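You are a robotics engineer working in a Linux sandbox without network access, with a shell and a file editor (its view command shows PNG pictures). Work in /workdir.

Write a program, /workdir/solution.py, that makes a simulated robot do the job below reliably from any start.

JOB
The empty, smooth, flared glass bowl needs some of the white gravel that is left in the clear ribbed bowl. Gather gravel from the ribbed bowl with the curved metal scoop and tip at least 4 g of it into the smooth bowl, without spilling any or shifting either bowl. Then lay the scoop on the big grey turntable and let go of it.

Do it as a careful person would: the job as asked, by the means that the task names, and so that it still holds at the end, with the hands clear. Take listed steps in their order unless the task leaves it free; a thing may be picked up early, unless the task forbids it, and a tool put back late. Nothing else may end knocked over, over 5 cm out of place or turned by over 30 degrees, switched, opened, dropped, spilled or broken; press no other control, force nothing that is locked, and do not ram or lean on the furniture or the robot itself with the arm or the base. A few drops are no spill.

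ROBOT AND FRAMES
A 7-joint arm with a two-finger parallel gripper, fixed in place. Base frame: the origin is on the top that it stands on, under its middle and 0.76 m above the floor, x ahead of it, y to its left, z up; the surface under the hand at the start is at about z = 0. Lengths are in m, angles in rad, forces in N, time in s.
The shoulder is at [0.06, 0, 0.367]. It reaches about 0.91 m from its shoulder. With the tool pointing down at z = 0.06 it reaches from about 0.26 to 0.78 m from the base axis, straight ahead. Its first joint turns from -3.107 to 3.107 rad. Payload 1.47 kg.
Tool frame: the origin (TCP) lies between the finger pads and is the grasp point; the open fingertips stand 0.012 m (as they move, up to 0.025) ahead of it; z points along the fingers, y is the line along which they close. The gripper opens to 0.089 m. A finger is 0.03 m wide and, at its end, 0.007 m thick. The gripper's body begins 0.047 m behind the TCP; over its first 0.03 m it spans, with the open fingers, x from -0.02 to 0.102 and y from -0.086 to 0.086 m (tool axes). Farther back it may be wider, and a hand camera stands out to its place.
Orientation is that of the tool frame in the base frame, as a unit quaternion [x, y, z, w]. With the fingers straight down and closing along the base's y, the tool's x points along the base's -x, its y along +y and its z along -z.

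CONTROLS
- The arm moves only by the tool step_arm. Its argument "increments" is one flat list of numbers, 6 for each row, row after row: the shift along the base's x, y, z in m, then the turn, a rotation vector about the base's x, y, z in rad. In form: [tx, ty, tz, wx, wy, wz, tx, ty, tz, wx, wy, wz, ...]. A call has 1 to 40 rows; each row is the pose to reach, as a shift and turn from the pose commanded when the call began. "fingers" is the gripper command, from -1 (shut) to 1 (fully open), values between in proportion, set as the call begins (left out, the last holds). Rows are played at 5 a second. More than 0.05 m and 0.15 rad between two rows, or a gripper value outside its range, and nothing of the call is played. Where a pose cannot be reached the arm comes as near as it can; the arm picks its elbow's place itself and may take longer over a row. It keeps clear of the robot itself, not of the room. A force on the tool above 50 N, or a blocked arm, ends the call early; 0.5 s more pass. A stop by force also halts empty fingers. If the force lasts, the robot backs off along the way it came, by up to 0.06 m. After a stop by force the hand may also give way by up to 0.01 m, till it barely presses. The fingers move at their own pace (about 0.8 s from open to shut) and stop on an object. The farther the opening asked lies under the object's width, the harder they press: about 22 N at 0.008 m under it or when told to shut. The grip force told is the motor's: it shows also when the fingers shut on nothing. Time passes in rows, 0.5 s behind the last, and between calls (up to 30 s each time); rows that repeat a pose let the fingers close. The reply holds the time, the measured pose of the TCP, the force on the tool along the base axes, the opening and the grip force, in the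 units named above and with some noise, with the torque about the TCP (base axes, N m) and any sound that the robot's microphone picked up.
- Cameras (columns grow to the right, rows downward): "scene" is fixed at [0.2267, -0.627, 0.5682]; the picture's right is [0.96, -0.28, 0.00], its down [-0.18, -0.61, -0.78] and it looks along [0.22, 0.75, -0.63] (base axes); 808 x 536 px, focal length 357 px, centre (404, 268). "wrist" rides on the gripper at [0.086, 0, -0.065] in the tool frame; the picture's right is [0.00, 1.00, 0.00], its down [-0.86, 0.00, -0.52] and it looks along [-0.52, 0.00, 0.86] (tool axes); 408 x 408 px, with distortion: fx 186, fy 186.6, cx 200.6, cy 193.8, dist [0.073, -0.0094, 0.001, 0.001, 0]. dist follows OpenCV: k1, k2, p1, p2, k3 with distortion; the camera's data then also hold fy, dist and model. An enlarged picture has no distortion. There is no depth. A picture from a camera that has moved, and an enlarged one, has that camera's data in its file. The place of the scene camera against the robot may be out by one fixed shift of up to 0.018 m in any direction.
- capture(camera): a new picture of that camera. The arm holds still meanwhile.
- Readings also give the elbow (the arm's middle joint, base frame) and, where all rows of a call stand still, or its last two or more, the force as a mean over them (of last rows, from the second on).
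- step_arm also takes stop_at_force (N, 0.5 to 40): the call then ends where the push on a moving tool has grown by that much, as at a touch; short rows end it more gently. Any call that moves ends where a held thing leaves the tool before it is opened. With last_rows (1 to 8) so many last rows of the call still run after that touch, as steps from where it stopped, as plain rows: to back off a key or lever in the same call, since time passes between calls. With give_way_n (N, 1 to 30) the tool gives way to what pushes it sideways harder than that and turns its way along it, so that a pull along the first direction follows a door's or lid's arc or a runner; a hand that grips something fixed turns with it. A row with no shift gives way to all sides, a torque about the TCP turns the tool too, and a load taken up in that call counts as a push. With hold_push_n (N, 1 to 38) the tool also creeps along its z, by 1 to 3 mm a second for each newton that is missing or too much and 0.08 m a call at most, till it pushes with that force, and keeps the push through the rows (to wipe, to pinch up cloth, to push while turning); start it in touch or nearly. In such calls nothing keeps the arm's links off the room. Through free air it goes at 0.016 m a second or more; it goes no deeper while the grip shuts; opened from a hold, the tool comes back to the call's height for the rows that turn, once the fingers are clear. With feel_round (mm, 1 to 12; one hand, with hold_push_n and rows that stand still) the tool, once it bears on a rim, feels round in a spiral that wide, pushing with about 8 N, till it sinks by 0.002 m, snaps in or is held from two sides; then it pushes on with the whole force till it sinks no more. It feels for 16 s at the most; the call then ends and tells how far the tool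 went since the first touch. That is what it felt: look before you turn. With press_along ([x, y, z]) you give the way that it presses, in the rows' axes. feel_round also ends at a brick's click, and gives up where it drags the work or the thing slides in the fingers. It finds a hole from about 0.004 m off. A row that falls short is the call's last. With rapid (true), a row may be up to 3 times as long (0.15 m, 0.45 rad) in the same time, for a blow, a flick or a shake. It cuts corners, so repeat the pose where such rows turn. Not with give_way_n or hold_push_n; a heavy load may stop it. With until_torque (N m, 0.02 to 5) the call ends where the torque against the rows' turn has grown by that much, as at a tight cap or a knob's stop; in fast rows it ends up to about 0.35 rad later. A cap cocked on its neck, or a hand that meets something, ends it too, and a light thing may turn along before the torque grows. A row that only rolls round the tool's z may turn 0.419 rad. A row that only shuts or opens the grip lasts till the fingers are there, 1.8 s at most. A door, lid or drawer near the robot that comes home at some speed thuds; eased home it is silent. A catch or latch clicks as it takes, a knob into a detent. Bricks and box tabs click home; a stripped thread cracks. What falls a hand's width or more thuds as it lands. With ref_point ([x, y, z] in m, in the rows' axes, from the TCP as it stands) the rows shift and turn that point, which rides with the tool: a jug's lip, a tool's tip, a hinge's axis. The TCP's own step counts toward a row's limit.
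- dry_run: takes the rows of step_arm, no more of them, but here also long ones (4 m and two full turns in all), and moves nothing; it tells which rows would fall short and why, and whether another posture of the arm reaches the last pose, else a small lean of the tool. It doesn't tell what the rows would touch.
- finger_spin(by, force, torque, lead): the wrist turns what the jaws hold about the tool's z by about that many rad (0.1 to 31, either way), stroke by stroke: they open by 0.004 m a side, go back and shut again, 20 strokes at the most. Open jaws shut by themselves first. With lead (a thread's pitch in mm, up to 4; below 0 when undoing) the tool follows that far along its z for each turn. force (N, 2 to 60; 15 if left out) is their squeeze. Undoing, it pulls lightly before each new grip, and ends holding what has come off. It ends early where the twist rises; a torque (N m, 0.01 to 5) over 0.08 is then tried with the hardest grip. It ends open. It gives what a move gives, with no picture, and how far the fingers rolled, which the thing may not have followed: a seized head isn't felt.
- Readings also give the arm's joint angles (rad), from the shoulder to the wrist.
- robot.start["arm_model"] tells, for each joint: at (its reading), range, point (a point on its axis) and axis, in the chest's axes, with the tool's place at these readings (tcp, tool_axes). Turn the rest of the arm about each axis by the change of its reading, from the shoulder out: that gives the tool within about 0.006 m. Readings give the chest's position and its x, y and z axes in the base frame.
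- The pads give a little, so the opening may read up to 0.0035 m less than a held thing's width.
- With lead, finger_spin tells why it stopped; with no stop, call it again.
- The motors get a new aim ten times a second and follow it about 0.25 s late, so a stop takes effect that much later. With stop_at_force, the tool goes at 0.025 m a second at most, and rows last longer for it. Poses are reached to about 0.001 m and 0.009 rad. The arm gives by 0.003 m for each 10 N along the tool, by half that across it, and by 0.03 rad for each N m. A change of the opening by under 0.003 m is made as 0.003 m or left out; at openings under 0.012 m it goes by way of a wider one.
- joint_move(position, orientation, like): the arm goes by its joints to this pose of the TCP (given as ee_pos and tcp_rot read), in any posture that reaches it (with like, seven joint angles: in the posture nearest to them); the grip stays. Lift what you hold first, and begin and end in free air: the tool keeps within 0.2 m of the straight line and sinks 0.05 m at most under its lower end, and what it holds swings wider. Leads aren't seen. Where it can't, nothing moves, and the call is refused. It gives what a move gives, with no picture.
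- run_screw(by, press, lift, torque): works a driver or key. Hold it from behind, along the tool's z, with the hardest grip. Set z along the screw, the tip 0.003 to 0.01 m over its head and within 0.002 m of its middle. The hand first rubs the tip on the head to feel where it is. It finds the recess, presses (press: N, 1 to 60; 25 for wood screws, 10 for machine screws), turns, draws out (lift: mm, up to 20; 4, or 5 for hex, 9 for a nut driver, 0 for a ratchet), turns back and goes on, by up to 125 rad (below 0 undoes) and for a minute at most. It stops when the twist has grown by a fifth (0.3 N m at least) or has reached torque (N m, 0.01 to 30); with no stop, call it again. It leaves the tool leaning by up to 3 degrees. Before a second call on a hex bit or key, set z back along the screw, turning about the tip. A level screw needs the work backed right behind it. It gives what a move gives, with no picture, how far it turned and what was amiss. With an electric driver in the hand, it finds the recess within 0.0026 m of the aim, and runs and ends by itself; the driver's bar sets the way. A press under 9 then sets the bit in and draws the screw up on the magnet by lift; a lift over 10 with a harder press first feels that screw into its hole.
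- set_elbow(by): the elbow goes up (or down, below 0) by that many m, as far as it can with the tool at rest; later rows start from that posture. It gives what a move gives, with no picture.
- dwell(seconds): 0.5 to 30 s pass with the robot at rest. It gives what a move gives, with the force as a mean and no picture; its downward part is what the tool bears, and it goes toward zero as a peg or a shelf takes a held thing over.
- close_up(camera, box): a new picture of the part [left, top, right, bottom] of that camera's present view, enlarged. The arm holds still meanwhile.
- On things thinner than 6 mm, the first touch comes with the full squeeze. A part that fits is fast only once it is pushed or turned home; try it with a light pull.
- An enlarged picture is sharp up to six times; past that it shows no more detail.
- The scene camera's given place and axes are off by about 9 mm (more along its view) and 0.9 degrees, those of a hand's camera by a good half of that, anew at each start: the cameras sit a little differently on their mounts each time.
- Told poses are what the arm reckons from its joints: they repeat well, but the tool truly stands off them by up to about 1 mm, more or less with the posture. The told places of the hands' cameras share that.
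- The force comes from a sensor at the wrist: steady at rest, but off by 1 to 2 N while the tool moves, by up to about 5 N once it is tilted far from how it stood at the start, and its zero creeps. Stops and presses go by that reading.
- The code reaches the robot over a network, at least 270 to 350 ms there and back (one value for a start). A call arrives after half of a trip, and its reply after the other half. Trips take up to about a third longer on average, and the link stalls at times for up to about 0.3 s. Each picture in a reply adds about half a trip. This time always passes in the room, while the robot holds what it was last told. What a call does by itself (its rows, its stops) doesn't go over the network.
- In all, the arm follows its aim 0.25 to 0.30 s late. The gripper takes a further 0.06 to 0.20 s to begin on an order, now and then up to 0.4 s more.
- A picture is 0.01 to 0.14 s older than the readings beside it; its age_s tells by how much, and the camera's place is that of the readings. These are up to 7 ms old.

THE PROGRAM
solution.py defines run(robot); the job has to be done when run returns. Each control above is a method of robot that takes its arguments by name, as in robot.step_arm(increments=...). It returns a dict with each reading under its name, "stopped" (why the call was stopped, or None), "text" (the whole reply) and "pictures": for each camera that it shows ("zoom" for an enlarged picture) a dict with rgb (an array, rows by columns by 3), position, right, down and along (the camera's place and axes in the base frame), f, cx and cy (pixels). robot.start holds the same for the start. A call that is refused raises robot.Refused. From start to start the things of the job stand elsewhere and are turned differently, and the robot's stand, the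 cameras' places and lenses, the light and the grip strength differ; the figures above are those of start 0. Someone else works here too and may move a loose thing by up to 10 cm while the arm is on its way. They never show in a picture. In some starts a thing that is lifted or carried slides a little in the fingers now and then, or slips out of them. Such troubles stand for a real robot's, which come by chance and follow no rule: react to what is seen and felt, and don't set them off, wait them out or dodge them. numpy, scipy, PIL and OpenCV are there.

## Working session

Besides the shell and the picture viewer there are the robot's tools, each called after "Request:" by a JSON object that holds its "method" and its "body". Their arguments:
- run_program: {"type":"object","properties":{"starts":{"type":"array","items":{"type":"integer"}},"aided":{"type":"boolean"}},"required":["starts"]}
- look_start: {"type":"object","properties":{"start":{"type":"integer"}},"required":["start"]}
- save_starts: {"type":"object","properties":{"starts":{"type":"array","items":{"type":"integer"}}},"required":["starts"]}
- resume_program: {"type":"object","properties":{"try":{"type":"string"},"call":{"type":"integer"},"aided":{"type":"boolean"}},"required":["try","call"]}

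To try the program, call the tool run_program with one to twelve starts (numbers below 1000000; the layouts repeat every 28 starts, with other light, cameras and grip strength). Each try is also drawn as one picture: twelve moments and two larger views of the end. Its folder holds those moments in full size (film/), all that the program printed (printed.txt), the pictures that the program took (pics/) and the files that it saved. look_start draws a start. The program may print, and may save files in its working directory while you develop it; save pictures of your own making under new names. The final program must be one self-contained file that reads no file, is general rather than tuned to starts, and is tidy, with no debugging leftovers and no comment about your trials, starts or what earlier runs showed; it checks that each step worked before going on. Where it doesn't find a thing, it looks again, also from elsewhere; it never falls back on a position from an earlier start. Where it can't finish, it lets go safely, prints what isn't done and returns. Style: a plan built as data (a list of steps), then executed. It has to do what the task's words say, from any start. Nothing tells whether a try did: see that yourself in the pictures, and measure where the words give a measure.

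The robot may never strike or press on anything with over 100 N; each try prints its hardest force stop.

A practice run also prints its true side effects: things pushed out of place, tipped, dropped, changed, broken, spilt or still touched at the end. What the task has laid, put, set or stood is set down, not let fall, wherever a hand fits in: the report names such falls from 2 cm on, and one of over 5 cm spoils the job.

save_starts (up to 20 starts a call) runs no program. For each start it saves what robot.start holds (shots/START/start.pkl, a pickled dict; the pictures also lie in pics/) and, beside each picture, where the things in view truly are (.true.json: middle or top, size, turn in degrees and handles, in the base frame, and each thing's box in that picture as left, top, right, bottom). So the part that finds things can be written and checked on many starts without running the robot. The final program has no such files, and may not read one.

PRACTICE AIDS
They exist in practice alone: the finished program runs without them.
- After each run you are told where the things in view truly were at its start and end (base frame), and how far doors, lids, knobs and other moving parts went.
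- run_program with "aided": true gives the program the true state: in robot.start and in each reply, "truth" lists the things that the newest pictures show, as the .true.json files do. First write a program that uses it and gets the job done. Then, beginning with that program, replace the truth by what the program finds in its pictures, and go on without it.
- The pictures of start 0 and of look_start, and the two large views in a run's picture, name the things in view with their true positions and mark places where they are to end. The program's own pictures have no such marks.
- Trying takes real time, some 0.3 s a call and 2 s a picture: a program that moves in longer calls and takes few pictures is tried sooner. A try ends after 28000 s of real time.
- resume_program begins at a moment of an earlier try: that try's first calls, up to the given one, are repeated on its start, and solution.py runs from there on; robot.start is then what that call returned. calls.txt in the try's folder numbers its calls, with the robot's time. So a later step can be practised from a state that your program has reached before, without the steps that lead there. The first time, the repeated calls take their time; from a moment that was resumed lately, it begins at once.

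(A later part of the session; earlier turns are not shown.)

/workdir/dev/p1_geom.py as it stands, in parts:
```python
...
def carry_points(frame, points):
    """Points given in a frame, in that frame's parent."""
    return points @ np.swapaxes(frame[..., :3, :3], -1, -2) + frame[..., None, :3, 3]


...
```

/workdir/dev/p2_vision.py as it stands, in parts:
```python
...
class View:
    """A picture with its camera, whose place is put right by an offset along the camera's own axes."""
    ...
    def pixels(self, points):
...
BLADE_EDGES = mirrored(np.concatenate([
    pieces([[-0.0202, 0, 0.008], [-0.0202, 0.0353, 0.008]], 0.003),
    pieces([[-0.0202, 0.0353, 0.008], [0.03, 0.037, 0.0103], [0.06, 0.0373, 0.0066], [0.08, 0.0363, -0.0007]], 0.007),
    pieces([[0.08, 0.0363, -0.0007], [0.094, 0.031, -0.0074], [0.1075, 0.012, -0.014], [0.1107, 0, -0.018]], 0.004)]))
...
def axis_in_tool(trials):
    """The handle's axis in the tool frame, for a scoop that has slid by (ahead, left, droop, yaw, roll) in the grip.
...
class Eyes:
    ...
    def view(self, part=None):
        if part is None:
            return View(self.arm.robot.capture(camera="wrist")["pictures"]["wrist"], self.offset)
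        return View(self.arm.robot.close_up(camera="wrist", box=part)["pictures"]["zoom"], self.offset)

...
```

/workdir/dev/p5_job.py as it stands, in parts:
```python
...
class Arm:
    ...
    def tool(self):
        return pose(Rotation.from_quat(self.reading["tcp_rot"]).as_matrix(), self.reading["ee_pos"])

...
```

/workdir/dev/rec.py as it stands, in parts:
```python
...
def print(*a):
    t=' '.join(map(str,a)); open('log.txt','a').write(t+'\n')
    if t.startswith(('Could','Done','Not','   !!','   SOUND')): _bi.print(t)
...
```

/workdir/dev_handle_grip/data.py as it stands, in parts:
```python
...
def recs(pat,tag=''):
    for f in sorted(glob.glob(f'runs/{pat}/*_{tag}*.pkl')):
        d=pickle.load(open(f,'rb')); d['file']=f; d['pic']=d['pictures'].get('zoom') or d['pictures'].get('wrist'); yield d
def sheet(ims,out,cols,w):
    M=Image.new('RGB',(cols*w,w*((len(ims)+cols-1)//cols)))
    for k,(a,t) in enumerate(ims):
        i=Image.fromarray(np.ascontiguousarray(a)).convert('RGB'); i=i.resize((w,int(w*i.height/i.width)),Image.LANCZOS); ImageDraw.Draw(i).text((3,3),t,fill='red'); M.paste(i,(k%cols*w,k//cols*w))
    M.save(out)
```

```bash
cd /workdir/dev; cat p2_vision.py
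```

```text
# ---------------------------------------------------------------- pictures

WRIST_CAMERA = np.array([0.086, 0, -0.065])
WRIST_MOUNT = pose(turn(1, rad(-31.14)) @ turn(2, rad(90)), WRIST_CAMERA)


def edge_field(grey, smooth, faint):
    """Edge directions as doubled angles, so that both sides of a line agree; edges below faint count less."""
    grey = cv2.GaussianBlur(grey, (0, 0), 0.7)
    gx, gy = (cv2.Sobel(grey, cv2.CV_32F, dx, 1 - dx, scale=1 / 8) for dx in (1, 0))
    tensor = cv2.GaussianBlur(np.dstack([gx * gx - gy * gy, 2 * gx * gy, gx * gx + gy * gy]), (0, 0), smooth)
    return tensor[..., :2] / (tensor[..., 2:] + faint ** 2)


def doubled_normals(tangents):
    x, y = tangents[..., 0], tangents[..., 1]
    return np.stack([y * y - x * x, -2 * x * y], -1) / (x * x + y * y + 1e-18)[..., None]


def sample(image, pixels):
    pixels = pixels.astype(np.float32) - 0.5
    return cv2.remap(image, pixels[..., 0], pixels[..., 1], cv2.INTER_LINEAR)


def pieces(corners, step):
    """A line through the corners, cut into short pieces: an array of their two ends."""
    corners = np.asarray(corners, float)
    along = np.r_[0, np.cumsum(np.linalg.norm(np.diff(corners, axis=0), axis=1))]
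    cuts = np.linspace(0, along[-1], max(1, round(along[-1] / step)) + 1)
    points = np.stack([np.interp(cuts, along, corners[:, i]) for i in range(3)], 1)
    return np.stack([points[:-1], points[1:]], 1)


def box(xs, ys, zs):
    return np.array([[x, y, z] for x in xs for y in ys for z in zs])


def mirrored(outline):
    return np.concatenate([outline, outline[:, ::-1] * [1, -1, 1]])


def climb(score, first, spread, rounds=7, tries=250):
    """The best numbers near the first ones, by drawing ever closer round the best so far."""
    random = np.random.default_rng(0)
    best, shape = np.array(first, float), np.diag(np.square(spread))
    for _ in range(rounds):
        trials = np.vstack([best, random.multivariate_normal(best, shape, tries, method="eigh")])
        ranked = trials[np.argsort(-score(trials))[:tries // 10]]
        best = ranked[0]
        shape = 0.15 * shape + 0.85 * (ranked - best).T @ (ranked - best) / len(ranked)
    return best


class View:
    """A picture with its camera, whose place is put right by an offset along the camera's own axes."""

    def __init__(self, picture, offset=(0, 0, 0)):
        self.rgb = np.asarray(picture["rgb"])
        self.axes = np.array([picture["right"], picture["down"], picture["along"]])
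        self.position = picture["position"] + np.asarray(offset) @ self.axes
        self.tool = pose(self.axes.T, picture["position"]) @ np.linalg.inv(WRIST_MOUNT)
        self.focal = np.array([picture["f"], picture.get("fy", picture["f"])])
        self.zoom = self.focal[0] / 186
        self.centre = np.array([picture["cx"], picture["cy"]])
        self.lens = picture.get("dist", np.zeros(5))
        self.grey = np.log(self.rgb.mean(2, dtype=np.float32) + 20)
        self.clear = np.ones(self.grey.shape, np.float32)

    def pixels(self, points):
        local = (points - self.position) @ self.axes.T
        x, y = (np.clip(local[..., i] / np.maximum(local[..., 2], 1e-3), -1.6, 1.6) for i in (0, 1))
        k1, k2, p1, p2, k3 = self.lens
        r = x * x + y * y
        grow = 1 + r * (k1 + r * (k2 + r * k3))
        bent = [x * grow + 2 * p1 * x * y + p2 * (r + 2 * x * x), y * grow + p1 * (r + 2 * y * y) + 2 * p2 * x * y]
        return np.stack(bent, -1) * self.focal + self.centre

    def pixel_size(self, point):
        return max((point - self.position) @ self.axes[2], 0.05) / self.focal[0]

    def hide(self, points):
        """Leave out the part of the picture that a solid with these corners covers."""
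        hull = cv2.convexHull(np.round(self.pixels(points)).astype(np.int32))
        cv2.fillConvexPoly(self.clear, hull, 0)
        cv2.polylines(self.clear, [hull], True, 0, int(round(self.focal[0] / 25)))

    def hide_hand(self, gap):
        tip = 0.025 - 0.013 * (gap / OPEN) ** 2
        for side in (-1, 1):
            for ys, zs in (((0, 0.011), (tip - 0.04, tip)), ((-0.004, 0.04), (-0.06, tip - 0.04))):
                self.hide(carry_points(self.tool, box((-0.015, 0.015), side * (gap / 2 + np.array(ys)), zs)))
        self.hide(carry_points(self.tool, box((-0.02, 0.027), (-0.09, 0.09), (-0.08, -0.046))))

    def flat(self, image, middle, height, reach, step):
        """The image as seen straight down on a level plane: columns go with x and rows with y."""
        ticks = np.arange(-int(reach / step), int(reach / step) + 1) * step
        x, y = np.meshgrid(middle[0] + ticks, middle[1] + ticks)
        return sample(image, self.pixels(np.dstack([x, y, np.full_like(x, height)])))

    def agreement(self, field, outlines, least=0.6):
        """How well the edges follow each outline, from 0 to 1; less if under the least share of it is in sight."""
        ends = self.pixels(outlines)
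        middles = ends.mean(-2)
        seen = sample(self.clear, middles)
        match = (sample(field, middles) * doubled_normals(ends[..., 1, :] - ends[..., 0, :])).sum(-1)
        return (match * seen).sum(-1) / np.maximum(seen.sum(-1), least * seen.shape[-1])

    def share_seen(self, outline):
        return sample(self.clear, self.pixels(outline.mean(-2)[None])).mean()

    def search(self, outline, azimuths, middle, reach, least, count):
        """The best few places (x, y, azimuth) within reach for a nearly level outline."""
        height, size = outline[..., 2].mean(), np.linalg.norm(outline[..., :2], axis=-1).max()
        step = max(self.pixel_size(np.r_[middle, height]), 0.001)
        clear = self.flat(self.clear, middle, height, reach + size, step)
        field = edge_field(self.flat(self.grey, middle, height, reach + size, step), 0.003 / step, 0.006)
        clear = cv2.erode(clear, np.ones((7, 7)))
        thin = max(1, int(0.0035 / step))
        first = len(clear) // 2 % thin
        layers = np.dstack([field * clear[..., None], clear])[first::thin, first::thin]
        step, half, best, way = step * thin, int(size / (step * thin)) + 2, -1.0, 0.0
        for azimuth in azimuths:
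            turned = (outline @ turn(2, azimuth).T)[..., :2]
            column, row = np.round(turned.mean(1) / step).astype(int).T + half
            stamp = np.zeros((2 * half + 1, 2 * half + 1, 3), np.float32)
            np.add.at(stamp, (row, column), np.c_[doubled_normals(turned[:, 1] - turned[:, 0]), np.ones(len(row))])
            a, b, seen = (cv2.filter2D(layers[..., i], -1, stamp[..., i], borderType=cv2.BORDER_CONSTANT) for i in range(3))
            score = (a + b) / np.maximum(seen, least * len(outline))
            best, way = np.maximum(best, score), np.where(score > best, azimuth, way)
        row, column = np.nonzero(best == cv2.dilate(best, np.ones((7, 7))))
        shifts = (np.c_[column, row] - len(best) // 2) * step
        order = [i for i in np.argsort(-best[row, column]) if np.linalg.norm(shifts[i]) <= reach]
        return [np.r_[middle + shifts[i], way[row[i], column[i]]] for i in order[:count]]

    def settle(self, outlines_of, first, spread, least, doubt=lambda trials: 0):
        """The numbers near the first ones whose outline lies best on the edges, and its agreement."""
        best = first
        for smooth, faint, share in ((2.5 * np.sqrt(self.zoom), 0.012, 1.0), (0.9, 0.03, 0.35)):
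            field = edge_field(self.grey, smooth, faint)
            best = climb(lambda trials: self.agreement(field, outlines_of(trials), least) - doubt(trials),
                         best, share * np.array(spread))
        return best, self.agreement(edge_field(self.grey, 1.3, 0.005), outlines_of(best[None]), least)[0]


def camera_offset(picture):
    """How far the hand's camera sits from its told place, from the outlines of the open fingers."""
    corners = np.array([[0.015, 0.007, 0], [0.015, 0.007, 0.012], [0.015, 0, 0.012], [-0.015, 0, 0.012], [-0.015, 0, -0.022]])
    finger = pieces(corners + [0, 0.0457, 0], 0.002)
    view = View(picture)
    outline = carry_points(view.tool, mirrored(finger))
    shade = np.clip(view.grey, np.log(55), np.log(150))

    def contrast(offsets, width):
        ends = view.pixels(outline - (offsets @ view.axes)[:, None, None])
        along = ends[..., 1, :] - ends[..., 0, :]
        out = along[..., ::-1] * [-1, 1] / np.linalg.norm(along, axis=-1, keepdims=True) * width
        soft = cv2.GaussianBlur(shade, (0, 0), 0.7 * width)
        return (sample(soft, ends.mean(-2) + out) - sample(soft, ends.mean(-2) - out)).mean(-1)

    offset = climb(partial(contrast, width=4), np.zeros(3), [0.005, 0.005, 0.007])
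    return climb(partial(contrast, width=1.3), offset, [0.0015, 0.0015, 0.002])


# ---------------------------------------------------------------- finding things

# Edges of the scoop about its handle's axis: the rim of the blade, and the sides of the handle.
# The crosswise edges are cut finer, so that they weigh as much as the lengthwise ones and mere stripes don't agree.
BLADE_EDGES = mirrored(np.concatenate([
    pieces([[-0.0202, 0, 0.008], [-0.0202, 0.0353, 0.008]], 0.003),
    pieces([[-0.0202, 0.0353, 0.008], [0.03, 0.037, 0.0103], [0.06, 0.0373, 0.0066], [0.08, 0.0363, -0.0007]], 0.007),
    pieces([[0.08, 0.0363, -0.0007], [0.094, 0.031, -0.0074], [0.1075, 0.012, -0.014], [0.1107, 0, -0.018]], 0.004)]))
HANDLE_EDGES = mirrored(np.concatenate([
    pieces([[-0.027, 0.007, 0], [-0.05, 0.007, 0], [-0.08, 0.0098, 0], [-0.1, 0.0095, 0]], 0.007),
    pieces([[-0.1, 0.0095, 0], [-0.1065, 0.007, 0], [-0.1095, 0, 0]], 0.004)]))
BLADE_FLOOR = np.array([[-0.0202, 0.03, -0.012], [-0.0202, 0, -0.025], [-0.0202, -0.03, -0.012]])
LIP_FROM_AXIS = pose(np.eye(3), SCOOP_LIP - [0, 0, HANDLE_HEIGHT])
BLADE_GAP = 0.0735
BLADE_BOX = [40, 55, 360, 375]


def rolled(angle):
    return pose(turn(0, angle), np.zeros(3))


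def edges_of(thing, floor, trials):
    """The edges of a thing that rests at (x, y, azimuth, roll) on a top of this height."""
    if thing is SCOOP:
        axis = pose(turn(2, trials[:, 2]), np.c_[trials[:, :2], np.full(len(trials), floor + HANDLE_HEIGHT)])[:, None]
        return np.concatenate([carry_points(axis @ rolled(trials[:, None, 3]), BLADE_EDGES),
                               carry_points(axis, HANDLE_EDGES)], 1)
    ring = np.c_[thing.radius * heading(np.linspace(0, 2 * np.pi, 73)), np.full(73, thing.height)]
    return np.stack([ring[:-1], ring[1:]], 1) + np.c_[trials[:, :2], np.zeros(len(trials))][:, None, None]


def outline_at(thing, place, floor=0.0):
    return edges_of(thing, floor, np.pad(place, (0, 4 - len(place)))[None])[0]


def colourless(view, place, floor):
    """Whether the picture shows grey, white or bare metal round a place, as it does on all things of the job."""
    rgb = view.flat(view.rgb, place, floor + 0.03, 0.025, 0.002).astype(float)
    return np.median(np.ptp(rgb, axis=2) / (rgb.max(2) + 20)) < 0.2


def locate(view, thing, middle, reach, least, floor=0.0):
    """Likely places of a thing, each with its agreement, the best first. The scoop's place includes its azimuth."""
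    if thing is SCOOP:
        azimuths, spread, numbers = rad(np.arange(0, 360, 6)), [0.007, 0.007, 0.06, 0.12], 3
    else:
        azimuths, spread, numbers = [0.0], [0.003, 0.003], 2
    rough = view.search(outline_at(thing, np.zeros(2), floor), azimuths, middle, reach, least, count=5)
    found = [view.settle(partial(edges_of, thing, floor), np.r_[first, 0][:len(spread)], spread, least) for first in rough]
    apart = []
    for place, agreement in sorted(found, key=lambda one: -one[1]):
        if colourless(view, place, floor) and all(np.linalg.norm(place[:2] - other[:2]) > 0.03 for other, _ in apart):
            apart.append((place[:numbers], agreement))
    return apart


def graininess(view, place):
    """How grainy the middle of a round thing looks; not a number if it is out of sight."""
    grey, clear = (view.flat(image, place, 0.03, 0.06, 0.002) for image in (view.grey, view.clear))
    clear = cv2.erode(clear, np.ones((9, 9))) > 0.99
    grain = np.abs(cv2.GaussianBlur(grey, (0, 0), 0.6) - cv2.GaussianBlur(grey, (0, 0), 2.5))
    return np.median(grain[clear]) if clear.mean() > 0.25 else np.nan


def grain_fits(view, thing, place):
    return not thing.grain or thing.grain[0] <= graininess(view, place) < thing.grain[1]


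def axis_in_tool(trials):
    """The handle's axis in the tool frame, for a scoop that has slid by (ahead, left, droop, yaw, roll) in the grip.

    The blade rolls about its lower rim, so that its axis rises as it rolls.
    """
    rise = 0.026 * np.maximum(np.abs(np.sin(trials[:, 4])) - 0.16, 0)
    slide = pose(turn(2, trials[:, 3]) @ turn(1, trials[:, 2]), np.c_[trials[:, :2], rise])
    return np.linalg.inv(LIP_FROM_AXIS @ WORKING_GRIP) @ slide @ rolled(trials[:, 4])


def find_slide(view, before, gap):
    """How the scoop has slid in the working grip, and the agreement. The farther it rolls, the narrower the gap."""
    roll = np.arccos(1 - np.clip((BLADE_GAP - gap) / 0.047, 0.01, 1))

    def edges(trials):
        return carry_points((view.tool @ axis_in_tool(trials))[:, None], BLADE_EDGES)

    def doubt(trials):
        odd = np.c_[trials[:, :4] - before[:4], np.abs(trials[:, 4]) - roll] / [0.004, 0.003, rad(4), rad(3), rad(6)]
        return 0.03 * np.square(odd).sum(1)

    return max((view.settle(edges, np.r_[before[:4], side * roll], [0.003, 0.002, 0.04, 0.02, 0.07], 0.6, doubt)
                for side in (-1, 1)), key=lambda one: one[1])


def find_pebbles(view, middle, reach):
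    """Where round outlines of a pebble's size show, on the plane through the middle that faces the camera."""
    step, ring = 0.0004, np.arange(-16, 17)
    sight = (middle - view.position) / np.linalg.norm(middle - view.position)
    across = np.cross(view.axes[1], sight) / np.linalg.norm(np.cross(view.axes[1], sight))
    ticks = np.arange(-reach, reach, step)
    points = middle + ticks[None, :, None] * across + ticks[:, None, None] * np.cross(sight, across)
    pixels = view.pixels(points)
    field = edge_field(sample(view.grey, pixels), 1.0, 0.008) * cv2.erode(sample(view.clear, pixels), np.ones((7, 7)))[..., None]
    x, y = np.meshgrid(ring, ring)
    weight = np.exp(-0.5 * (np.hypot(x, y) - PEBBLE_RADIUS / step) ** 2)
    stamp = doubled_normals(np.dstack([-y, x])) * (weight / weight.sum())[..., None]
    score = sum(cv2.filter2D(field[..., i], -1, stamp[..., i]) for i in (0, 1))
    peaks = score == cv2.dilate(score, cv2.getStructuringElement(cv2.MORPH_ELLIPSE, (29, 29)))
    return points[peaks & (score > 0.45)]


class Eyes:
    """What the hand's camera tells from where it is."""

    def __init__(self, arm):
        self.arm = arm
        pictures = arm.robot.start["pictures"]
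        self.scene_camera = np.array(pictures["scene"]["position"])
        self.size = np.array(np.shape(pictures["wrist"]["rgb"])[1::-1])
        self.offset = camera_offset(pictures["wrist"])
        self.slide = np.zeros(5)

    def view(self, part=None):
        if part is None:
            return View(self.arm.robot.capture(camera="wrist")["pictures"]["wrist"], self.offset)
        return View(self.arm.robot.close_up(camera="wrist", box=part)["pictures"]["zoom"], self.offset)

    def axis(self, view):
        return view.tool @ axis_in_tool(self.slide[None])[0]

    def watch_blade(self, view):
        """Measure how the scoop sits in the working hold, and tell whether its blade was seen there."""
        slide, agreement = find_slide(view, self.slide, self.arm.reading["finger_gap"])
        if agreement > 0.45:
            self.slide = slide
        return agreement > 0.45

    def table_view(self, part=None):
        """A new picture, or an enlarged part of it, with the hand and a held scoop left out."""
        view = self.view(part)
        if self.arm.holding:
            if part is None:
                self.watch_blade(view)
            for points in (np.vstack([BLADE_EDGES[:, 0], BLADE_FLOOR]), HANDLE_EDGES[:, 0]):
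                view.hide(carry_points(self.axis(view), points))
        view.hide_hand(self.arm.reading["finger_gap"])
        return view

    def close_view(self, view, middle, reach):
        """An enlarged picture of what a view shows round a point."""
        pixels = view.pixels(middle + np.c_[reach * heading(AZIMUTHS), np.zeros(len(AZIMUTHS))])
        half = int(np.clip(np.ptp(pixels, axis=0).max() / 2, 34, self.size.min() / 2))
        centre = np.clip((pixels.min(0) + pixels.max(0)) / 2, half, self.size - half).astype(int)
        return self.table_view(np.r_[centre - half, centre + half].tolist())

    def identify(self, view, thing, floor_at):
        """A thing's likeliest place anywhere in a view, and its agreement with an enlarged picture of that place."""
        least = 0.5 if self.arm.holding else 0.75
        best = (None, 0.0)
        for guess, agreement in locate(view, thing, view.position[:2], 0.6, least)[:3]:
            if best[1] < thing.sure and agreement > 0.75 * thing.sure and grain_fits(view, thing, guess):
                floor = floor_at(guess) if thing is SCOOP else 0.0
                close = self.close_view(view, np.r_[guess[:2], floor + thing.height], thing.radius + 0.035)
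                found = [one for one in locate(close, thing, guess[:2], 0.04, least, floor) if grain_fits(close, thing, one[0])]
                best = max([best, *found], key=lambda one: one[1])
        return best

    def follow(self, view, thing, before, least, floor):
        """The place of a thing near where it was, of which a part may be hidden; None if it isn't seen."""
        found = [(agreement + 0.2 * (np.linalg.norm(place[:2] - before[:2]) < 0.018), place)
                 for place, agreement in locate(view, thing, before[:2], 0.13, least, floor)]
        belief, place = max(found, key=lambda one: one[0], default=(0, None))
        return place if belief > thing.near else None

    def count_load(self):
        """How many pebbles show in the held scoop."""
        view = self.view(BLADE_BOX)
        self.watch_blade(view)
        rim = cv2.convexHull(view.pixels(carry_points(self.axis(view), BLADE_EDGES[:, 0])).astype(np.float32))
        pebbles = find_pebbles(view, carry_points(self.axis(view), np.array([[0.085, 0, -0.015]]))[0], 0.06)
        return sum(cv2.pointPolygonTest(rim, pixel.tolist(), True) > 2 for pixel in view.pixels(pebbles))

    def count_pebbles(self, view, bowl):
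        """How many pebbles show on the floor of the smooth bowl."""
        middle = np.r_[bowl, 0.012]
        pebbles = find_pebbles(self.close_view(view, middle, 0.065), middle, 0.06)
        return int((np.linalg.norm(pebbles - middle, axis=1) < 0.047).sum())
```

```bash
cd /workdir/dev; cat p5_job.py; cat rec.py
```

```text
# ---------------------------------------------------------------- moving

SLOW, STEADY, BRISK = (0.007, 0.045), (0.016, 0.065), (0.03, 0.12)


def finger_command(gap):
    return float(np.clip(2 * gap / OPEN - 1, -1, 1))


class Arm:
    """The robot's moves, each of them checked."""

    def __init__(self, robot):
        self.robot = robot
        self.reading = robot.start
        self.kinematics = Kinematics(robot.start)
        self.holding = None

    @property
    def joints(self):
        return np.array(self.reading["joint angles"])

    @property
    def tool(self):
        return pose(Rotation.from_quat(self.reading["tcp_rot"]).as_matrix(), self.reading["ee_pos"])

    @property
    def balls(self):
        return SCOOP_BALLS if self.holding else FINGER_BALLS

    def has(self, hold):
        return hold.gaps[0] < self.reading["finger_gap"] < hold.gaps[1]

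    def note(self, reading):
        self.reading = reading
        if self.holding and not self.has(self.holding):
            self.holding = None
            raise ScoopLost("the scoop has left the fingers")

    def try_rows(self, aims, **options):
        """Go through the tool poses, and tell whether the last one was reached."""
        for first in range(0, len(aims), 40):
            now = self.tool
            rows = [np.r_[aim[:3, 3] - now[:3, 3], Rotation.from_matrix(aim[:3, :3] @ now[:3, :3].T).as_rotvec()]
                    for aim in aims[first:first + 40]]
            self.note(self.robot.step_arm(increments=np.ravel(rows).tolist(), **options))
            if self.reading["stopped"]:
                return False
        return np.linalg.norm(Kinematics.miss(self.tool[None], aims[-1])) < 0.012

    def try_keys(self, keys, grip, pace, **options):
        """Go from where the tool is to the first key, and on along the others."""
        aims = pose_steps(self.tool, key_pose(keys[0]) @ grip, *pace) + key_steps(keys, grip, *pace)
        return self.try_rows(aims, **options)

    def along(self, keys, grip, pace, **options):
        if not self.try_keys(keys, grip, pace, **options):
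            raise Failed(f"the arm stopped short ({self.reading['stopped'] or 'out of reach'})")

    def rise_to(self, height):
        aim = self.tool
        if aim[2, 3] < height:
            aim[2, 3] = height
            self.try_rows(pose_steps(self.tool, aim, *BRISK))

    def open_to(self, gap):
        self.holding = None
        self.try_rows([self.tool], fingers=finger_command(gap))

    def close(self, hold):
        self.open_to(0)
        if not self.has(hold):
            raise Failed("the fingers missed the scoop")
        self.holding = hold

    def swing(self, last, piece=0.9):
        """Go by the joints to a posture, in pieces short enough to keep to the straight line between the postures."""
        first = self.joints
        count = int(np.ceil(np.abs(last - first).max() / piece))
        for joints in np.linspace(first, last, count + 1)[1:]:
            tool = self.kinematics.forward(joints[None])[0][0]
            try:
                self.note(self.robot.joint_move(position=tool[:3, 3].tolist(), like=joints.tolist(),
                                                orientation=Rotation.from_matrix(tool[:3, :3]).as_quat().tolist()))
            except self.robot.Refused:
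                if piece > 0.3:
                    self.swing(joints, piece / 4)
                elif not self.try_rows(pose_steps(self.tool, tool, *BRISK)):
                    raise Failed("the arm found no way there")
            if self.reading["stopped"]:
                raise Failed(f"the arm was stopped ({self.reading['stopped']})")

    def travel(self, goal, room):
        """Go to a posture if there is a clear way, and tell whether there was."""
        way = self.kinematics.way(self.joints, goal, room, self.balls)
        for posture in way or []:
            self.swing(posture)
        return way is not None


# ---------------------------------------------------------------- the job

# A look is (the place looked at, the camera's height, the ways that it may face).
SURVEY = ([(0.62 * heading(way), 0.56, way + rad([0, 20, -20])) for way in rad([20, -25, 65])]
          + [(far * heading(rad(way)), 0.56, AZIMUTHS[::2])
             for far, way in ((0.75, 45), (0.75, 0), (0.42, 40), (0.42, -45), (0.45, 90), (0.42, 0), (0.75, 80))])
CARRY_TURNS = np.arange(-120, 121, 20)
CLEAR_HEIGHT = 0.26


class Job:
    """What is known of the table, and the steps of the job."""

    def __init__(self, robot):
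        self.arm = Arm(robot)
        self.kinematics = self.arm.kinematics
        self.eyes = Eyes(self.arm)
        self.places = {}
        self.sought = set(THINGS)
        self.load = 0
        self.grams = 0.0
        self.short_strokes = 0

    # What is known

    @property
    def room(self):
        return Room(self.places, self.eyes.scene_camera)

    @property
    def served(self):
        """Whether the smooth bowl holds enough, with a margin for pebbles miscounted."""
        return self.grams >= 1.5 * WANTED_GRAMS

    @property
    def laid(self):
        return (not self.arm.holding and SCOOP not in self.sought
                and np.linalg.norm(self.places[SCOOP][:2] - self.places[TURNTABLE]) < 0.05)

    @property
    def needs_scoop(self):
        return not self.arm.holding and not (self.served and self.laid)

    @property
    def needs_stroke(self):
        return not self.served and not self.load

    @property
    def sits_well(self):
        """Whether the scoop has slid so little that it is safe in the fingers for a stroke and the tipping."""
        _, _, droop, _, roll = np.abs(self.eyes.slide)
        return droop < rad(10) and roll < rad(19)

    def floor_at(self, place):
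        on_turntable = TURNTABLE in self.places and np.linalg.norm(place[:2] - self.places[TURNTABLE]) < TURNTABLE.radius
        return TURNTABLE.height if on_turntable else 0.0

    def scoop_key(self, height):
        scoop = self.places[SCOOP]
        return level_key(scoop[:2], scoop[2], self.floor_at(scoop) + height)

    # Getting about

    def routes(self, grip, legs, starts=None, tries=30):
        """Clear routes through the legs, from one of the starting keys or else from where the arm is."""
        joints, room = self.arm.joints, self.room
        if starts is None:
            routes = [Route(grip, joints, joints, pose_key(self.arm.tool @ np.linalg.inv(grip)), 1.0)]
        else:
            routes = routes_from(self.kinematics, room, grip, starts, joints, tries)
        for leg in legs:
            routes = extend_routes(self.kinematics, room, routes, leg)
        return routes

    def upright_routes(self, legs, starts=None):
        """Routes for the scoop as it sits in the fingers. The hand undoes as much of its roll as it has room for."""
        axis, roll = axis_in_tool(self.eyes.slide[None])[0], self.eyes.slide[4]
        for share in (0, 0.5, 1):
            left = share * np.clip(roll, -rad(20), rad(20))
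            routes = self.routes(np.linalg.inv(axis @ rolled(-left) @ LIP_FROM_AXIS), legs, starts)
            if routes:
                break
        return routes

    def begin(self, routes):
        """Travel to the start of the best route that can be got to, and return that route."""
        for route in routes[:8]:
            if self.arm.travel(route.first, self.room):
                return route
        raise Failed("there is no clear way")

    def look_at(self, place, height=0.42, ways=AZIMUTHS[::2]):
        """Point the hand's camera down at a place, with the fingers and a held scoop out of the line of sight."""
        way, back = (part.ravel() for part in np.meshgrid(ways, [0, 0.1, 0.2]))
        turns = turn(2, way) @ leaning_tool(rad(-5 if self.arm.holding else 25) + np.arctan2(back, height))
        cameras = np.c_[place[:2] - back[:, None] * heading(way), np.full(len(way), height)]
        joints, which, _ = self.kinematics.postures(pose(turns, cameras - turns @ WRIST_CAMERA), self.room, 12)
        ease = self.kinematics.free_ease(joints, self.room, self.arm.balls)
        worth = np.minimum(ease, 0.8) - 0.1 * np.linalg.norm(joints - self.arm.joints, axis=1) - 2 * back[which]
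        return any(self.arm.travel(joints[i], self.room) for i in np.argsort(-worth)[:6] if ease[i] > 0)

    # Looking

    def see(self, thing, leeway=np.inf, at_a_glance=False):
        """Bring a thing's place up to date, and return the view.

        It is a failure if the thing has moved by more than the leeway, or, unless a glance will do, if it isn't seen.
        """
        view, before = self.eyes.table_view(), self.places[thing]
        floor, least = (self.floor_at(before), 0.5) if thing is SCOOP else (0.0, 0.25)
        place = self.eyes.follow(view, thing, before, least, floor)
        if place is None:
            if at_a_glance or view.share_seen(outline_at(thing, before, floor)) < least:
                return view
            self.sought.add(thing)
            raise Failed(f"the {thing.name} isn't seen where it was")
        self.places[thing] = place
        if np.linalg.norm(place[:2] - before[:2]) + 0.1 * np.abs(wrap(place[2:] - before[2:])).sum() > leeway:
            if not self.load:
                self.sought.add(thing)
            raise Failed(f"the {thing.name} has moved")
        return view

    def see_from_above(self, thing):
        if not self.look_at(self.places[thing]):
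            raise Failed(f"the {thing.name} can't be looked at")
        return self.see(thing)

    def looks(self, leads):
        """Where to look: where the sought things were last seen, then all over the table, following up leads."""
        yield from [(self.places[thing], 0.48) for thing in THINGS if thing in self.sought and thing in self.places]
        for i, look in enumerate(SURVEY):
            yield look
            for thing in THINGS:
                if i >= 2 and thing in self.sought and thing in leads:
                    yield leads.pop(thing)[0], 0.48

    def find_things(self):
        self.arm.rise_to(CLEAR_HEIGHT if self.places else 0.4)
        leads = {}
        for look in self.looks(leads):
            if self.look_at(*look):
                view = self.eyes.table_view()
                for thing in [thing for thing in THINGS if thing in self.sought]:
                    place, agreement = self.eyes.identify(view, thing, self.floor_at)
                    if agreement >= thing.sure:
                        self.places[thing] = place
                        self.sought.remove(thing)
                    elif agreement > leads.get(thing, (None, 0.8 * thing.sure))[1]:
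                        leads[thing] = place, agreement
            if not self.sought:
                return
        raise Failed("not seen: " + ", ".join(thing.name for thing in THINGS if thing in self.sought))

    # Taking the scoop

    def grasp(self, hold):
        """From over the scoop, bring the open fingers down round it, looking on the way, and shut them."""
        for height, opening in ((0.05, OPEN), (0.0, hold.opening)):
            self.see(SCOOP, leeway=0.025)
            self.arm.along([self.scoop_key(height)], hold.grip, STEADY, stop_at_force=8, fingers=finger_command(opening))
        self.arm.close(hold)

    def taking_routes(self):
        floor = self.floor_at(self.places[SCOOP])
        return self.routes(WORKING_GRIP, [down_and_up(floor, CARRY_HEIGHT)], [self.scoop_key(HOVER)], tries=100)

    def present_scoop(self):
        """If the working hold has no room where the scoop lies, turn and shift the scoop on the table."""
        scoop = self.places[SCOOP]
        if self.floor_at(scoop) or any(route.ease > 0.35 for route in self.taking_routes()):
            return
        legs = [down_and_up(0, 0.006), slide_along(better_rests(self.kinematics, self.room, scoop[:2], scoop[2]))]
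        ways = [(route.worth - 0.06 * i, i, route) for i, hold in enumerate(TURNING_HOLDS)
                for route in self.routes(hold.grip, legs, [self.scoop_key(HOVER)])[:1]]
        if not ways:
            return
        _, i, route = max(ways)
        hold, keys = TURNING_HOLDS[i], self.begin([route]).legs[1]
        self.grasp(hold)
        self.arm.along(keys[1:-1], hold.grip, STEADY)
        self.places[SCOOP] = scoop_place(keys[-1])
        self.arm.open_to(hold.opening)
        self.arm.along(keys[-1:], hold.grip, BRISK)
        self.arm.open_to(OPEN)

    def take_scoop(self):
        """Shut the fingers on the scoop, see that it sits well in them, and lift it."""
        self.begin(self.taking_routes())
        self.grasp(WORKING_HOLD)
        self.eyes.slide = np.zeros(5)
        if not self.eyes.watch_blade(self.eyes.view()) or not self.sits_well:
            self.arm.open_to(OPEN)
            raise Failed("the scoop sits badly in the fingers")
        self.arm.along([with_height(self.scoop_key(0), CARRY_HEIGHT)], WORKING_GRIP, STEADY)

    # Moving the gravel

    def gravel_routes(self, starts=None):
        stroke = stroke_through(self.places[RIBBED], deeper=0.004 * min(self.short_strokes, 2))
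        return self.upright_routes([stroke, go_over(self.places[FLARED], CARRY_TURNS), tip_into(self.places[FLARED])], starts)

    def gather(self):
        """Draw the scoop through the top of the gravel, gently enough to leave the bowl in its place."""
        self.begin(self.gravel_routes([carry_key(self.places[RIBBED], way) for way in AZIMUTHS]))
        self.see(RIBBED, leeway=0.025)
        if not self.sits_well:
            raise Failed("the scoop has slid in the fingers")
        route = self.begin(self.gravel_routes())
        keys, grip = route.legs[0], route.grip
        self.arm.along(keys[:2], grip, BRISK)
        self.see(RIBBED, leeway=0.02)
        self.load = 1
        if not all(self.arm.try_keys(part, grip, SLOW, stop_at_force=7) for part in (keys[1:5], keys[4:7])):
            stuck = pose_key(self.arm.tool @ np.linalg.inv(grip))
            keys[6] = np.r_[stuck[:3] + [0, 0, 0.02], keys[6, 3], stuck[4:]]
        self.arm.along(keys[6:], grip, SLOW)
        self.load = self.eyes.count_load()
        if not self.load:
            self.short_strokes += 1
            raise Failed("the scoop came up empty")

    def tip_over(self, bowl):
        """Carry the gravel level to a bowl, and tip it in from just over the rim."""
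        route = self.begin(self.upright_routes([go_over(self.places[bowl], CARRY_TURNS), tip_into(self.places[bowl])]))
        self.arm.along(route.legs[0], route.grip, STEADY)
        self.see(bowl, leeway=0.025, at_a_glance=True)
        route = self.begin(self.upright_routes([tip_into(self.places[bowl])]))
        keys, grip = route.legs[0], route.grip
        self.arm.along(keys[:3], grip, STEADY)
        self.see(bowl, leeway=0.015)
        self.arm.along([*keys[2:5], *[keys[4]] * 4], grip, STEADY)
        for _ in range(2):
            if not self.eyes.count_load():
                break
            self.arm.try_rows([key_pose(with_height(keys[4], keys[4, 2] + up)) @ grip for up in (0.015, 0, 0.015, 0, 0, 0)])
        self.load = 0
        self.arm.along(keys[4:], grip, BRISK)

    def tip(self):
        """Tip the load into the smooth bowl. A heap hides at least a third of its pebbles."""
        grams = 1.5 * PEBBLE_GRAMS * self.load
        self.tip_over(FLARED)
        self.grams += grams

    def tip_back(self):
        self.tip_over(RIBBED)

    def measure(self):
        view = self.see_from_above(FLARED)
        self.grams = PEBBLE_GRAMS * self.eyes.count_pebbles(view, self.places[FLARED])
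        if not self.served:
            self.short_strokes += 1
            raise Failed(f"only about {self.grams:.0f} g show in the smooth bowl")

    # Putting the scoop down

    def set_down(self, middle, ways):
        """Lower the level scoop till it touches, open the fingers and draw the hand up."""
        floor = self.floor_at(middle)
        starts = [level_key(middle, way, floor + 0.11) for way in ways]
        key = self.begin(self.routes(WORKING_GRIP, [down_and_up(floor, floor + 0.11)], starts)).legs[0][0]
        self.arm.along([with_height(key, floor + 0.035)], WORKING_GRIP, STEADY)
        if floor:
            self.see(TURNTABLE, leeway=0.02)
        self.arm.try_keys([with_height(key, floor - 0.004)], WORKING_GRIP, SLOW, stop_at_force=3)
        if (self.arm.tool @ np.linalg.inv(WORKING_GRIP))[2, 3] > floor + 0.012:
            raise Failed("the scoop met something on the way down")
        self.places[SCOOP] = scoop_place(key)
        self.arm.open_to(OPEN)
        self.arm.rise_to(CLEAR_HEIGHT)

    def lay_scoop(self):
        self.set_down(self.places[TURNTABLE], AZIMUTHS)

    def put_back(self):
        self.set_down(self.places[SCOOP][:2], self.places[SCOOP][2:])

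    def check_scoop(self):
        self.see_from_above(SCOOP)
        if not self.laid:
            raise Failed("the scoop doesn't lie on the turntable")

    # When something has gone wrong

    def recover(self, trouble):
        """Draw the hand up. Unless it has the scoop in the working hold, open it and count the scoop as lost."""
        if isinstance(trouble, ScoopLost):
            self.places[SCOOP] = np.r_[self.arm.tool[:2, 3], 0]
        if self.arm.holding is WORKING_HOLD:
            self.arm.rise_to(0.2)
            return
        self.load = 0
        self.sought.add(SCOOP)
        self.arm.open_to(max(self.arm.reading["finger_gap"] + 0.01, 0.05))
        self.arm.rise_to(CLEAR_HEIGHT)
        self.arm.open_to(OPEN)


@dataclass(frozen=True)
class Step:
    aim: str
    action: callable
    needed: callable = lambda job: True


PLAN = [
    Step("tip the gravel back, to be free to look round", Job.tip_back, lambda job: job.load and job.sought),
    Step("put the scoop back, to take it anew", Job.put_back,
         lambda job: job.arm.holding and job.needs_stroke and not job.sits_well),
    Step("find the things", Job.find_things, lambda job: job.sought),
    Step("turn the scoop to the hand", Job.present_scoop, lambda job: job.needs_scoop),
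    Step("take the scoop", Job.take_scoop, lambda job: job.needs_scoop),
    Step("gather gravel from the ribbed bowl", Job.gather, lambda job: job.needs_stroke),
    Step("tip the gravel into the smooth bowl", Job.tip, lambda job: job.load),
    Step("see whether the smooth bowl needs more", Job.measure, lambda job: not job.served),
    Step("lay the scoop on the turntable", Job.lay_scoop, lambda job: job.arm.holding),
    Step("see that the smooth bowl holds enough", Job.measure),
    Step("see that the scoop lies on the turntable", Job.check_scoop),
]
GIVING_UP = [
    Step("tip the gravel back", Job.tip_back, lambda job: job.load),
    Step("lay the scoop on the turntable", Job.lay_scoop, lambda job: job.arm.holding),
    Step("put the scoop back on the table", Job.put_back, lambda job: job.arm.holding),
]
ROUNDS = 14


def carry_out(job, steps):
    """Do the steps that are still needed, in their order, and tell whether all of them worked."""
    troubles = Failed, job.arm.robot.Refused
    for step in steps:
        try:
            if step.needed(job):
                step.action(job)
        except troubles as trouble:
            print(f"Could not {step.aim}: {trouble}.")
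            try:
                job.recover(trouble)
            except troubles as further:
                with suppress(*troubles):
                    job.recover(further)
            return False
    return True


def run(robot):
    job = Job(robot)
    if any(carry_out(job, PLAN) for _ in range(ROUNDS)):
        print(f"Done: at least {job.grams:.0f} g of gravel show in the smooth bowl, and the scoop lies on the turntable.")
        return
    for step in GIVING_UP:
        carry_out(job, [step])
    if not job.served:
        print(f"Not done: only about {job.grams:.0f} g of gravel were seen in the smooth bowl.")
    if not job.laid:
        print("Not done: the scoop has not been seen to lie on the turntable.")


# ---- development recorder
import pickle as _pk, time as _tm, builtins as _bi
def print(*a):
    t=' '.join(map(str,a)); open('log.txt','a').write(t+'\n')
    if t.startswith(('Could','Done','Not','   !!','   SOUND')): _bi.print(t)
_NAMES={RIBBED:'ribbed bowl',FLARED:'flared bowl',TURNTABLE:'turntable',SCOOP:'metal scoop'}
class _Proxy:
    def __init__(s,r):
        s.r=r; s.start=r.start; s.Refused=r.Refused; s.n=0; s.known={}; s.tag='start'; s.job=None; s.t=0; s.keep(r.start)
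    def keep(s,r):
        for t in r.get('truth') or []:
            o=s.known.get(t['name']); s.known[t['name']]=t
            if o and t['name'] in('ribbed bowl','flared bowl','turntable'):
                d=np.linalg.norm(np.subtract(o.get('centre',o.get('top')),t.get('centre',t.get('top'))))
                if d>.004: print('   !! %s moved %d mm at t=%s'%(t['name'],d*1e3,r.get('time_s')))
        if r.get('pictures'):
            s.n+=1; d={k:v for k,v in r.items() if k!='truth'}; d['known']=dict(s.known); d['tag']=s.tag
            if s.job: d.update(gap=s.job.arm.reading['finger_gap'],holding=bool(s.job.arm.holding),slide=s.job.eyes.slide,offset=s.job.eyes.offset,places={t.name:p for t,p in s.job.places.items()})
            _pk.dump(d,open(f'{s.n:03d}_{s.tag}.pkl','wb'))
        if r.get('stopped'): print('   stop:',str(r['stopped'])[11:50],r.get('contact_force'),'z',r['ee_pos'][2],'scoopz',s.known.get('metal scoop',{}).get('centre',[0]*3)[2],'t',r.get('time_s'))
        if any(w in r.get('text','') for w in('thud','sound','heard','clatter')) and s.tag!='start': print('   SOUND',[l[:150] for l in r['text'].split('\n') if any(w in l for w in('thud','sound','heard','clatter'))])
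        s.t=r.get('time_s',s.t); return r
    def __getattr__(s,k):
        f=getattr(s.r,k); return lambda **kw: s.keep(f(**kw))
    def true(s,th):
        t=s.known.get(_NAMES[th])
        if not t: return None
        if th is SCOOP: az=wrap(rad(t['yaw'])+np.pi); return np.r_[np.array(t['handles'][0][:2])+0.0655*heading(az),az]
        return np.array(t.get('centre',t.get('top'))[:2])
_P=[None]
def _err(th,p):
    t=_P[0].true(th)
    return '%s'%np.round(p,3) if t is None else '%d'%(np.linalg.norm(p[:2]-t[:2])*1e3)+('/%d'%np.degrees(wrap(p[2]-t[2])) if th is SCOOP else '')
_locate=locate
def locate(view,thing,middle,reach,least,floor=0.0):
    F=_locate(view,thing,middle,reach,least,floor)
    print('      #%d %s r%.2f'%(_P[0].n,thing.name[:6],reach),' '.join('[%s a%.2f v%.2f%s]'%(_err(thing,p),a,view.share_seen(outline_at(thing,p,floor)),' g%.3f'%graininess(view,p) if thing.grain else '') for p,a in F[:3]))
    return F
_find_slide=find_slide
def find_slide(view,before,gap):
    s,a=_find_slide(view,before,gap); print('      #%d slide'%_P[0].n,(s*[1e3,1e3,57.3,57.3,57.3]).round(1),'a%.2f'%a,'gap',_P[0].job.arm.reading['finger_gap']); return s,a
def _spy(cls,name):
    f=getattr(cls,name)
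    def g(*a,**k):
        r=f(*a,**k); print('      %s ->'%name,r); return r
    setattr(cls,name,g)
_spy(Eyes,'count_load'); _spy(Eyes,'count_pebbles')
_init=Job.__init__
def _i(self,robot): _init(self,robot); robot.job=self
Job.__init__=_i
_close=Arm.close
def _c(self,hold):
    try: _close(self,hold)
    finally: print('      close',[i for i,h in enumerate(TURNING_HOLDS) if h is hold],self.reading['finger_gap'])
Arm.close=_c
_begin=Job.begin
def _b(self,routes):
    r=_begin(self,routes)
    if _P[0].tag in('gather','tip','layscoop','takescoop'): print('      route ease %.2f'%r.ease,[np.degrees(l[min(2,len(l)-1),3:]).round().tolist() for l in r.legs])
    return r
Job.begin=_b
def _wrapstep(st):
    def act(job):
        _P[0].tag=st.action.__name__.replace('_',''); print('%s t=%s'%(_P[0].tag,_P[0].t)); st.action(job)
    return Step(st.aim,act,st.needed)
PLAN=[_wrapstep(s) for s in PLAN]; GIVING_UP=[_wrapstep(s) for s in GIVING_UP]
_run=run
def run(robot):
    _P[0]=_Proxy(robot); _run(_P[0]); print('end t=',_P[0].t)
```

```bash
cd /workdir; ls runs | tail -30; cat dev/lib.py; cat dev/t_peb.py; cat dev/lg.sh
```

```text
018_start48
018_start49
018_start50
018_start51
018_start52
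018_start53
018_start54
018_start55
019_start52
020_start52
021_start52
022_start49
022_start52
023_start49
023_start52
024_start53
024_start55
025_start52
025_start55
026_start52
026_start55
027_start49
027_start52
028_start52
029_start39
029_start40
029_start45
029_start49
029_start52
029_start55
import sys; sys.path.insert(0,'dev'); from data import *
exec(''.join(open(f'dev/{n}.py').read() for n in ('p1_geom','p3_plan','p4_legs','p2_vision','p5_job')))
NAMES={RIBBED:'ribbed bowl',FLARED:'flared bowl',TURNTABLE:'turntable',SCOOP:'metal scoop'}
def tr(d,th):
    t=d['known'].get(NAMES[th])
    if not t: return None
    if th is SCOOP: az=rad(t['yaw'])+np.pi; return np.r_[np.array(t['handles'][0][:2])+.0655*heading(az),az]
    return np.array(t.get('centre',t.get('top'))[:2])
def rec(run,n):
    f=glob.glob(f'runs/{run}/{n:03d}_*.pkl')[0]; d=pickle.load(open(f,'rb')); d['file']=f; d['pic']=d['pictures'].get('zoom') or d['pictures'].get('wrist'); return d
def view(d):
    v=View(d['pic'],d['offset']); v.hide_hand(d['gap'])
    if d['holding']:
        ax=v.tool@axis_in_tool(d['slide'][None])[0]
        for p in (np.vstack([BLADE_EDGES[:,0],BLADE_FLOOR]),HANDLE_EDGES[:,0]): v.hide(carry_points(ax,p))
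    return v
def masked(v):
    im=v.rgb.copy(); im[v.clear<.5]=im[v.clear<.5]//2+np.array([110,0,0],np.uint8); return im
import sys; sys.path.insert(0,'dev'); from t_find import *
ims=[]
for run in sys.argv[1:]:
    o=camera_offset(next(recs(run,'survey'))['pic'])[0]
    for d in list(recs(run,'inscoop'))+list(recs(run,'inbowl')):
        v=View(d['pic'],o); im=v.rgb.copy(); out=''
        if d['tag']=='inscoop':
            sl,a=find_slide(v); out='slide %s %.2f'%((sl*[1e3,1e3,57.3,57.3,57.3]).round(1),a)
            ax=v.tool@axis_in_tool(sl[None])[0]; t=d['known']['metal scoop']; out+=' err %s'%((carry_points(ax,np.array([[-.0655,0,0]]))[0]-t['handles'][0])@ax[:3,:3]*1e3).round()
            out+=' %s'%((carry_points(ax,np.array([[0,0,0]]))[0]-t['centre'])@ax[:3,:3]*1e3).round()
            for p in v.pixels(carry_points(ax,BLADE_EDGES[:,0])): cv2.circle(im,(int(p[0]),int(p[1])),1,(0,0,255),-1)
            P,S=find_pebbles(v,carry_points(ax,np.array([[.09,0,-.015]]))[0],.06)
        else: P,S=find_pebbles(v,np.r_[tr(d,FLARED),.012],.06)
        for p,s in zip(v.pixels(P),S): cv2.putText(im,'%d'%(s*100),(int(p[0])-7,int(p[1])+4),0,.36,(255,0,0) if s>.45 else (0,140,0))
        print(d['file'][5:],out,[(S>t).sum() for t in(.4,.45,.5)]); ims.append((im,d['file'][5:]))
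sheet(ims,'/tmp/s1.png',5,400)
#!/bin/bash
# compact log: skip the survey's details
for r in "$@"; do echo "== $r"; awk '/^findthings/{s=1;print;next} /^[a-z]/{s=0} !s' runs/$r/log.txt | sed -E 's/^ +//; s/\] \[[^]]*\] \[[^]]*\]$/]/' | tr '\n' '|' | sed 's/|\([a-z]* t=\)/\n\1/g'; echo; done
```

```bash
cd /workdir; cat dev/data.py; dev/lg.sh runs/029_start49 runs/029_start55; ls runs/029_start49; cat runs/029_start49/printed.txt
```

```text
import pickle,glob,os,numpy as np
from PIL import Image,ImageDraw
def recs(pat,tag=''):
    for f in sorted(glob.glob(f'runs/{pat}/*_{tag}*.pkl')):
        d=pickle.load(open(f,'rb')); d['file']=f; d['pic']=d['pictures'].get('zoom') or d['pictures'].get('wrist'); yield d
def sheet(ims,out,cols,w):
    M=Image.new('RGB',(cols*w,w*((len(ims)+cols-1)//cols)))
    for k,(a,t) in enumerate(ims):
        i=Image.fromarray(np.ascontiguousarray(a)).convert('RGB'); i=i.resize((w,int(w*i.height/i.width)),Image.LANCZOS); ImageDraw.Draw(i).text((3,3),t,fill='red'); M.paste(i,(k%cols*w,k//cols*w))
    M.save(out)
== runs/029_start49

== runs/029_start55

001_start.pkl
002_findthings.pkl
003_findthings.pkl
004_findthings.pkl
005_findthings.pkl
006_findthings.pkl
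007_presentscoop.pkl
008_presentscoop.pkl
009_takescoop.pkl
010_takescoop.pkl
011_takescoop.pkl
012_findthings.pkl
013_findthings.pkl
014_takescoop.pkl
015_takescoop.pkl
016_takescoop.pkl
017_findthings.pkl
018_findthings.pkl
019_takescoop.pkl
020_takescoop.pkl
021_takescoop.pkl
022_gather.pkl
023_gather.pkl
024_gather.pkl
025_tip.pkl
026_tip.pkl
027_tip.pkl
028_measure.pkl
029_measure.pkl
030_gather.pkl
031_gather.pkl
032_gather.pkl
033_tip.pkl
034_tip.pkl
035_tip.pkl
036_layscoop.pkl
037_measure.pkl
038_measure.pkl
039_checkscoop.pkl
040_findthings.pkl
041_findthings.pkl
042_measure.pkl
043_measure.pkl
044_checkscoop.pkl
calls.txt
film
film.png
log.txt
pics
printed.txt
solution.py
Could not take the scoop: the scoop has left the fingers.
Could not take the scoop: the scoop has left the fingers.
   !! ribbed bowl moved 6 mm at t=146.1
Could not see whether the smooth bowl needs more: only about 5 g show in the smooth bowl.
   !! ribbed bowl moved 5 mm at t=199.3
Could not see that the scoop lies on the turntable: the scoop isn't seen where it was.
Done: at least 16 g of gravel show in the smooth bowl, and the scoop lies on the turntable.awk: fatal: cannot open file `runs/runs/029_start49/log.txt' for reading: No such file or directory
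awk: fatal: cannot open file `runs/runs/029_start55/log.txt' for reading: No such file or directory
```

```bash
cd /workdir; cat > dev/t_peb.py <<'EOF'
import sys; sys.path.insert(0,'dev'); from lib import *
import inspect
src=open('dev/p2_vision.py').read()
s=src[src.index('def find_pebbles'):src.index('class Eyes')].replace("return points[peaks & (score > 0.45)]","m=peaks&(score>.2); return points[m],score[m]").replace('def find_pebbles','def fp')
exec(s)
ims=[]
for run in sys.argv[2:]:
    for d in recs(run,sys.argv[1]):
        if 'zoom' not in d['pictures']: continue
        v=view(d) if sys.argv[1]=='measure' else View(d['pic'],d['offset']); im=v.rgb.copy()
        if sys.argv[1]=='measure':
            m=np.r_[d['places']['smooth bowl'],.012]; P,S=fp(v,m,.06); k=np.linalg.norm(P-m,axis=1)<.047
        else:
            ax=v.tool@axis_in_tool(d['slide'][None])[0]
            P,S=fp(v,carry_points(ax,np.array([[.085,0,-.015]]))[0],.06)
            rim=cv2.convexHull(v.pixels(carry_points(ax,BLADE_EDGES[:,0])).astype(np.float32)); k=np.array([cv2.pointPolygonTest(rim,p.tolist(),True)>2 for p in v.pixels(P)],bool)
        im=cv2.resize(im,None,fx=2,fy=2,interpolation=cv2.INTER_CUBIC)
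        P,S=P[k],S[k]
        for p,s_ in zip(v.pixels(P)*2,S): cv2.putText(im,'%d'%(s_*100),(int(p[0])-9,int(p[1])+5),0,.45,(255,0,0) if s_>.45 else (0,140,0))
        print(d['file'][5:],im.shape,[int((S>t).sum()) for t in(.3,.35,.4,.45,.5)]); ims.append((im,d['file'][5:]))
sheet(ims,'/tmp/s1.png',3,600)
EOF
python3 dev/t_peb.py measure '029_start*'
```

```text
029_start39/025_measure.pkl (816, 816, 3) [19, 17, 16, 15, 10]
029_start40/030_measure.pkl (816, 816, 3) [19, 15, 12, 10, 8]
029_start45/022_measure.pkl (816, 816, 3) [25, 22, 21, 20, 17]
029_start49/029_measure.pkl (816, 816, 3) [12, 10, 7, 6, 5]
029_start49/038_measure.pkl (816, 816, 3) [25, 22, 19, 18, 18]
029_start49/043_measure.pkl (816, 816, 3) [24, 22, 19, 19, 18]
029_start52/018_measure.pkl (816, 816, 3) [13, 12, 10, 9, 8]
029_start55/019_measure.pkl (816, 816, 3) [13, 10, 9, 8, 7]
029_start55/022_measure.pkl (816, 816, 3) [12, 10, 10, 7, 4]
029_start55/036_measure.pkl (816, 816, 3) [15, 15, 12, 11, 10]
```

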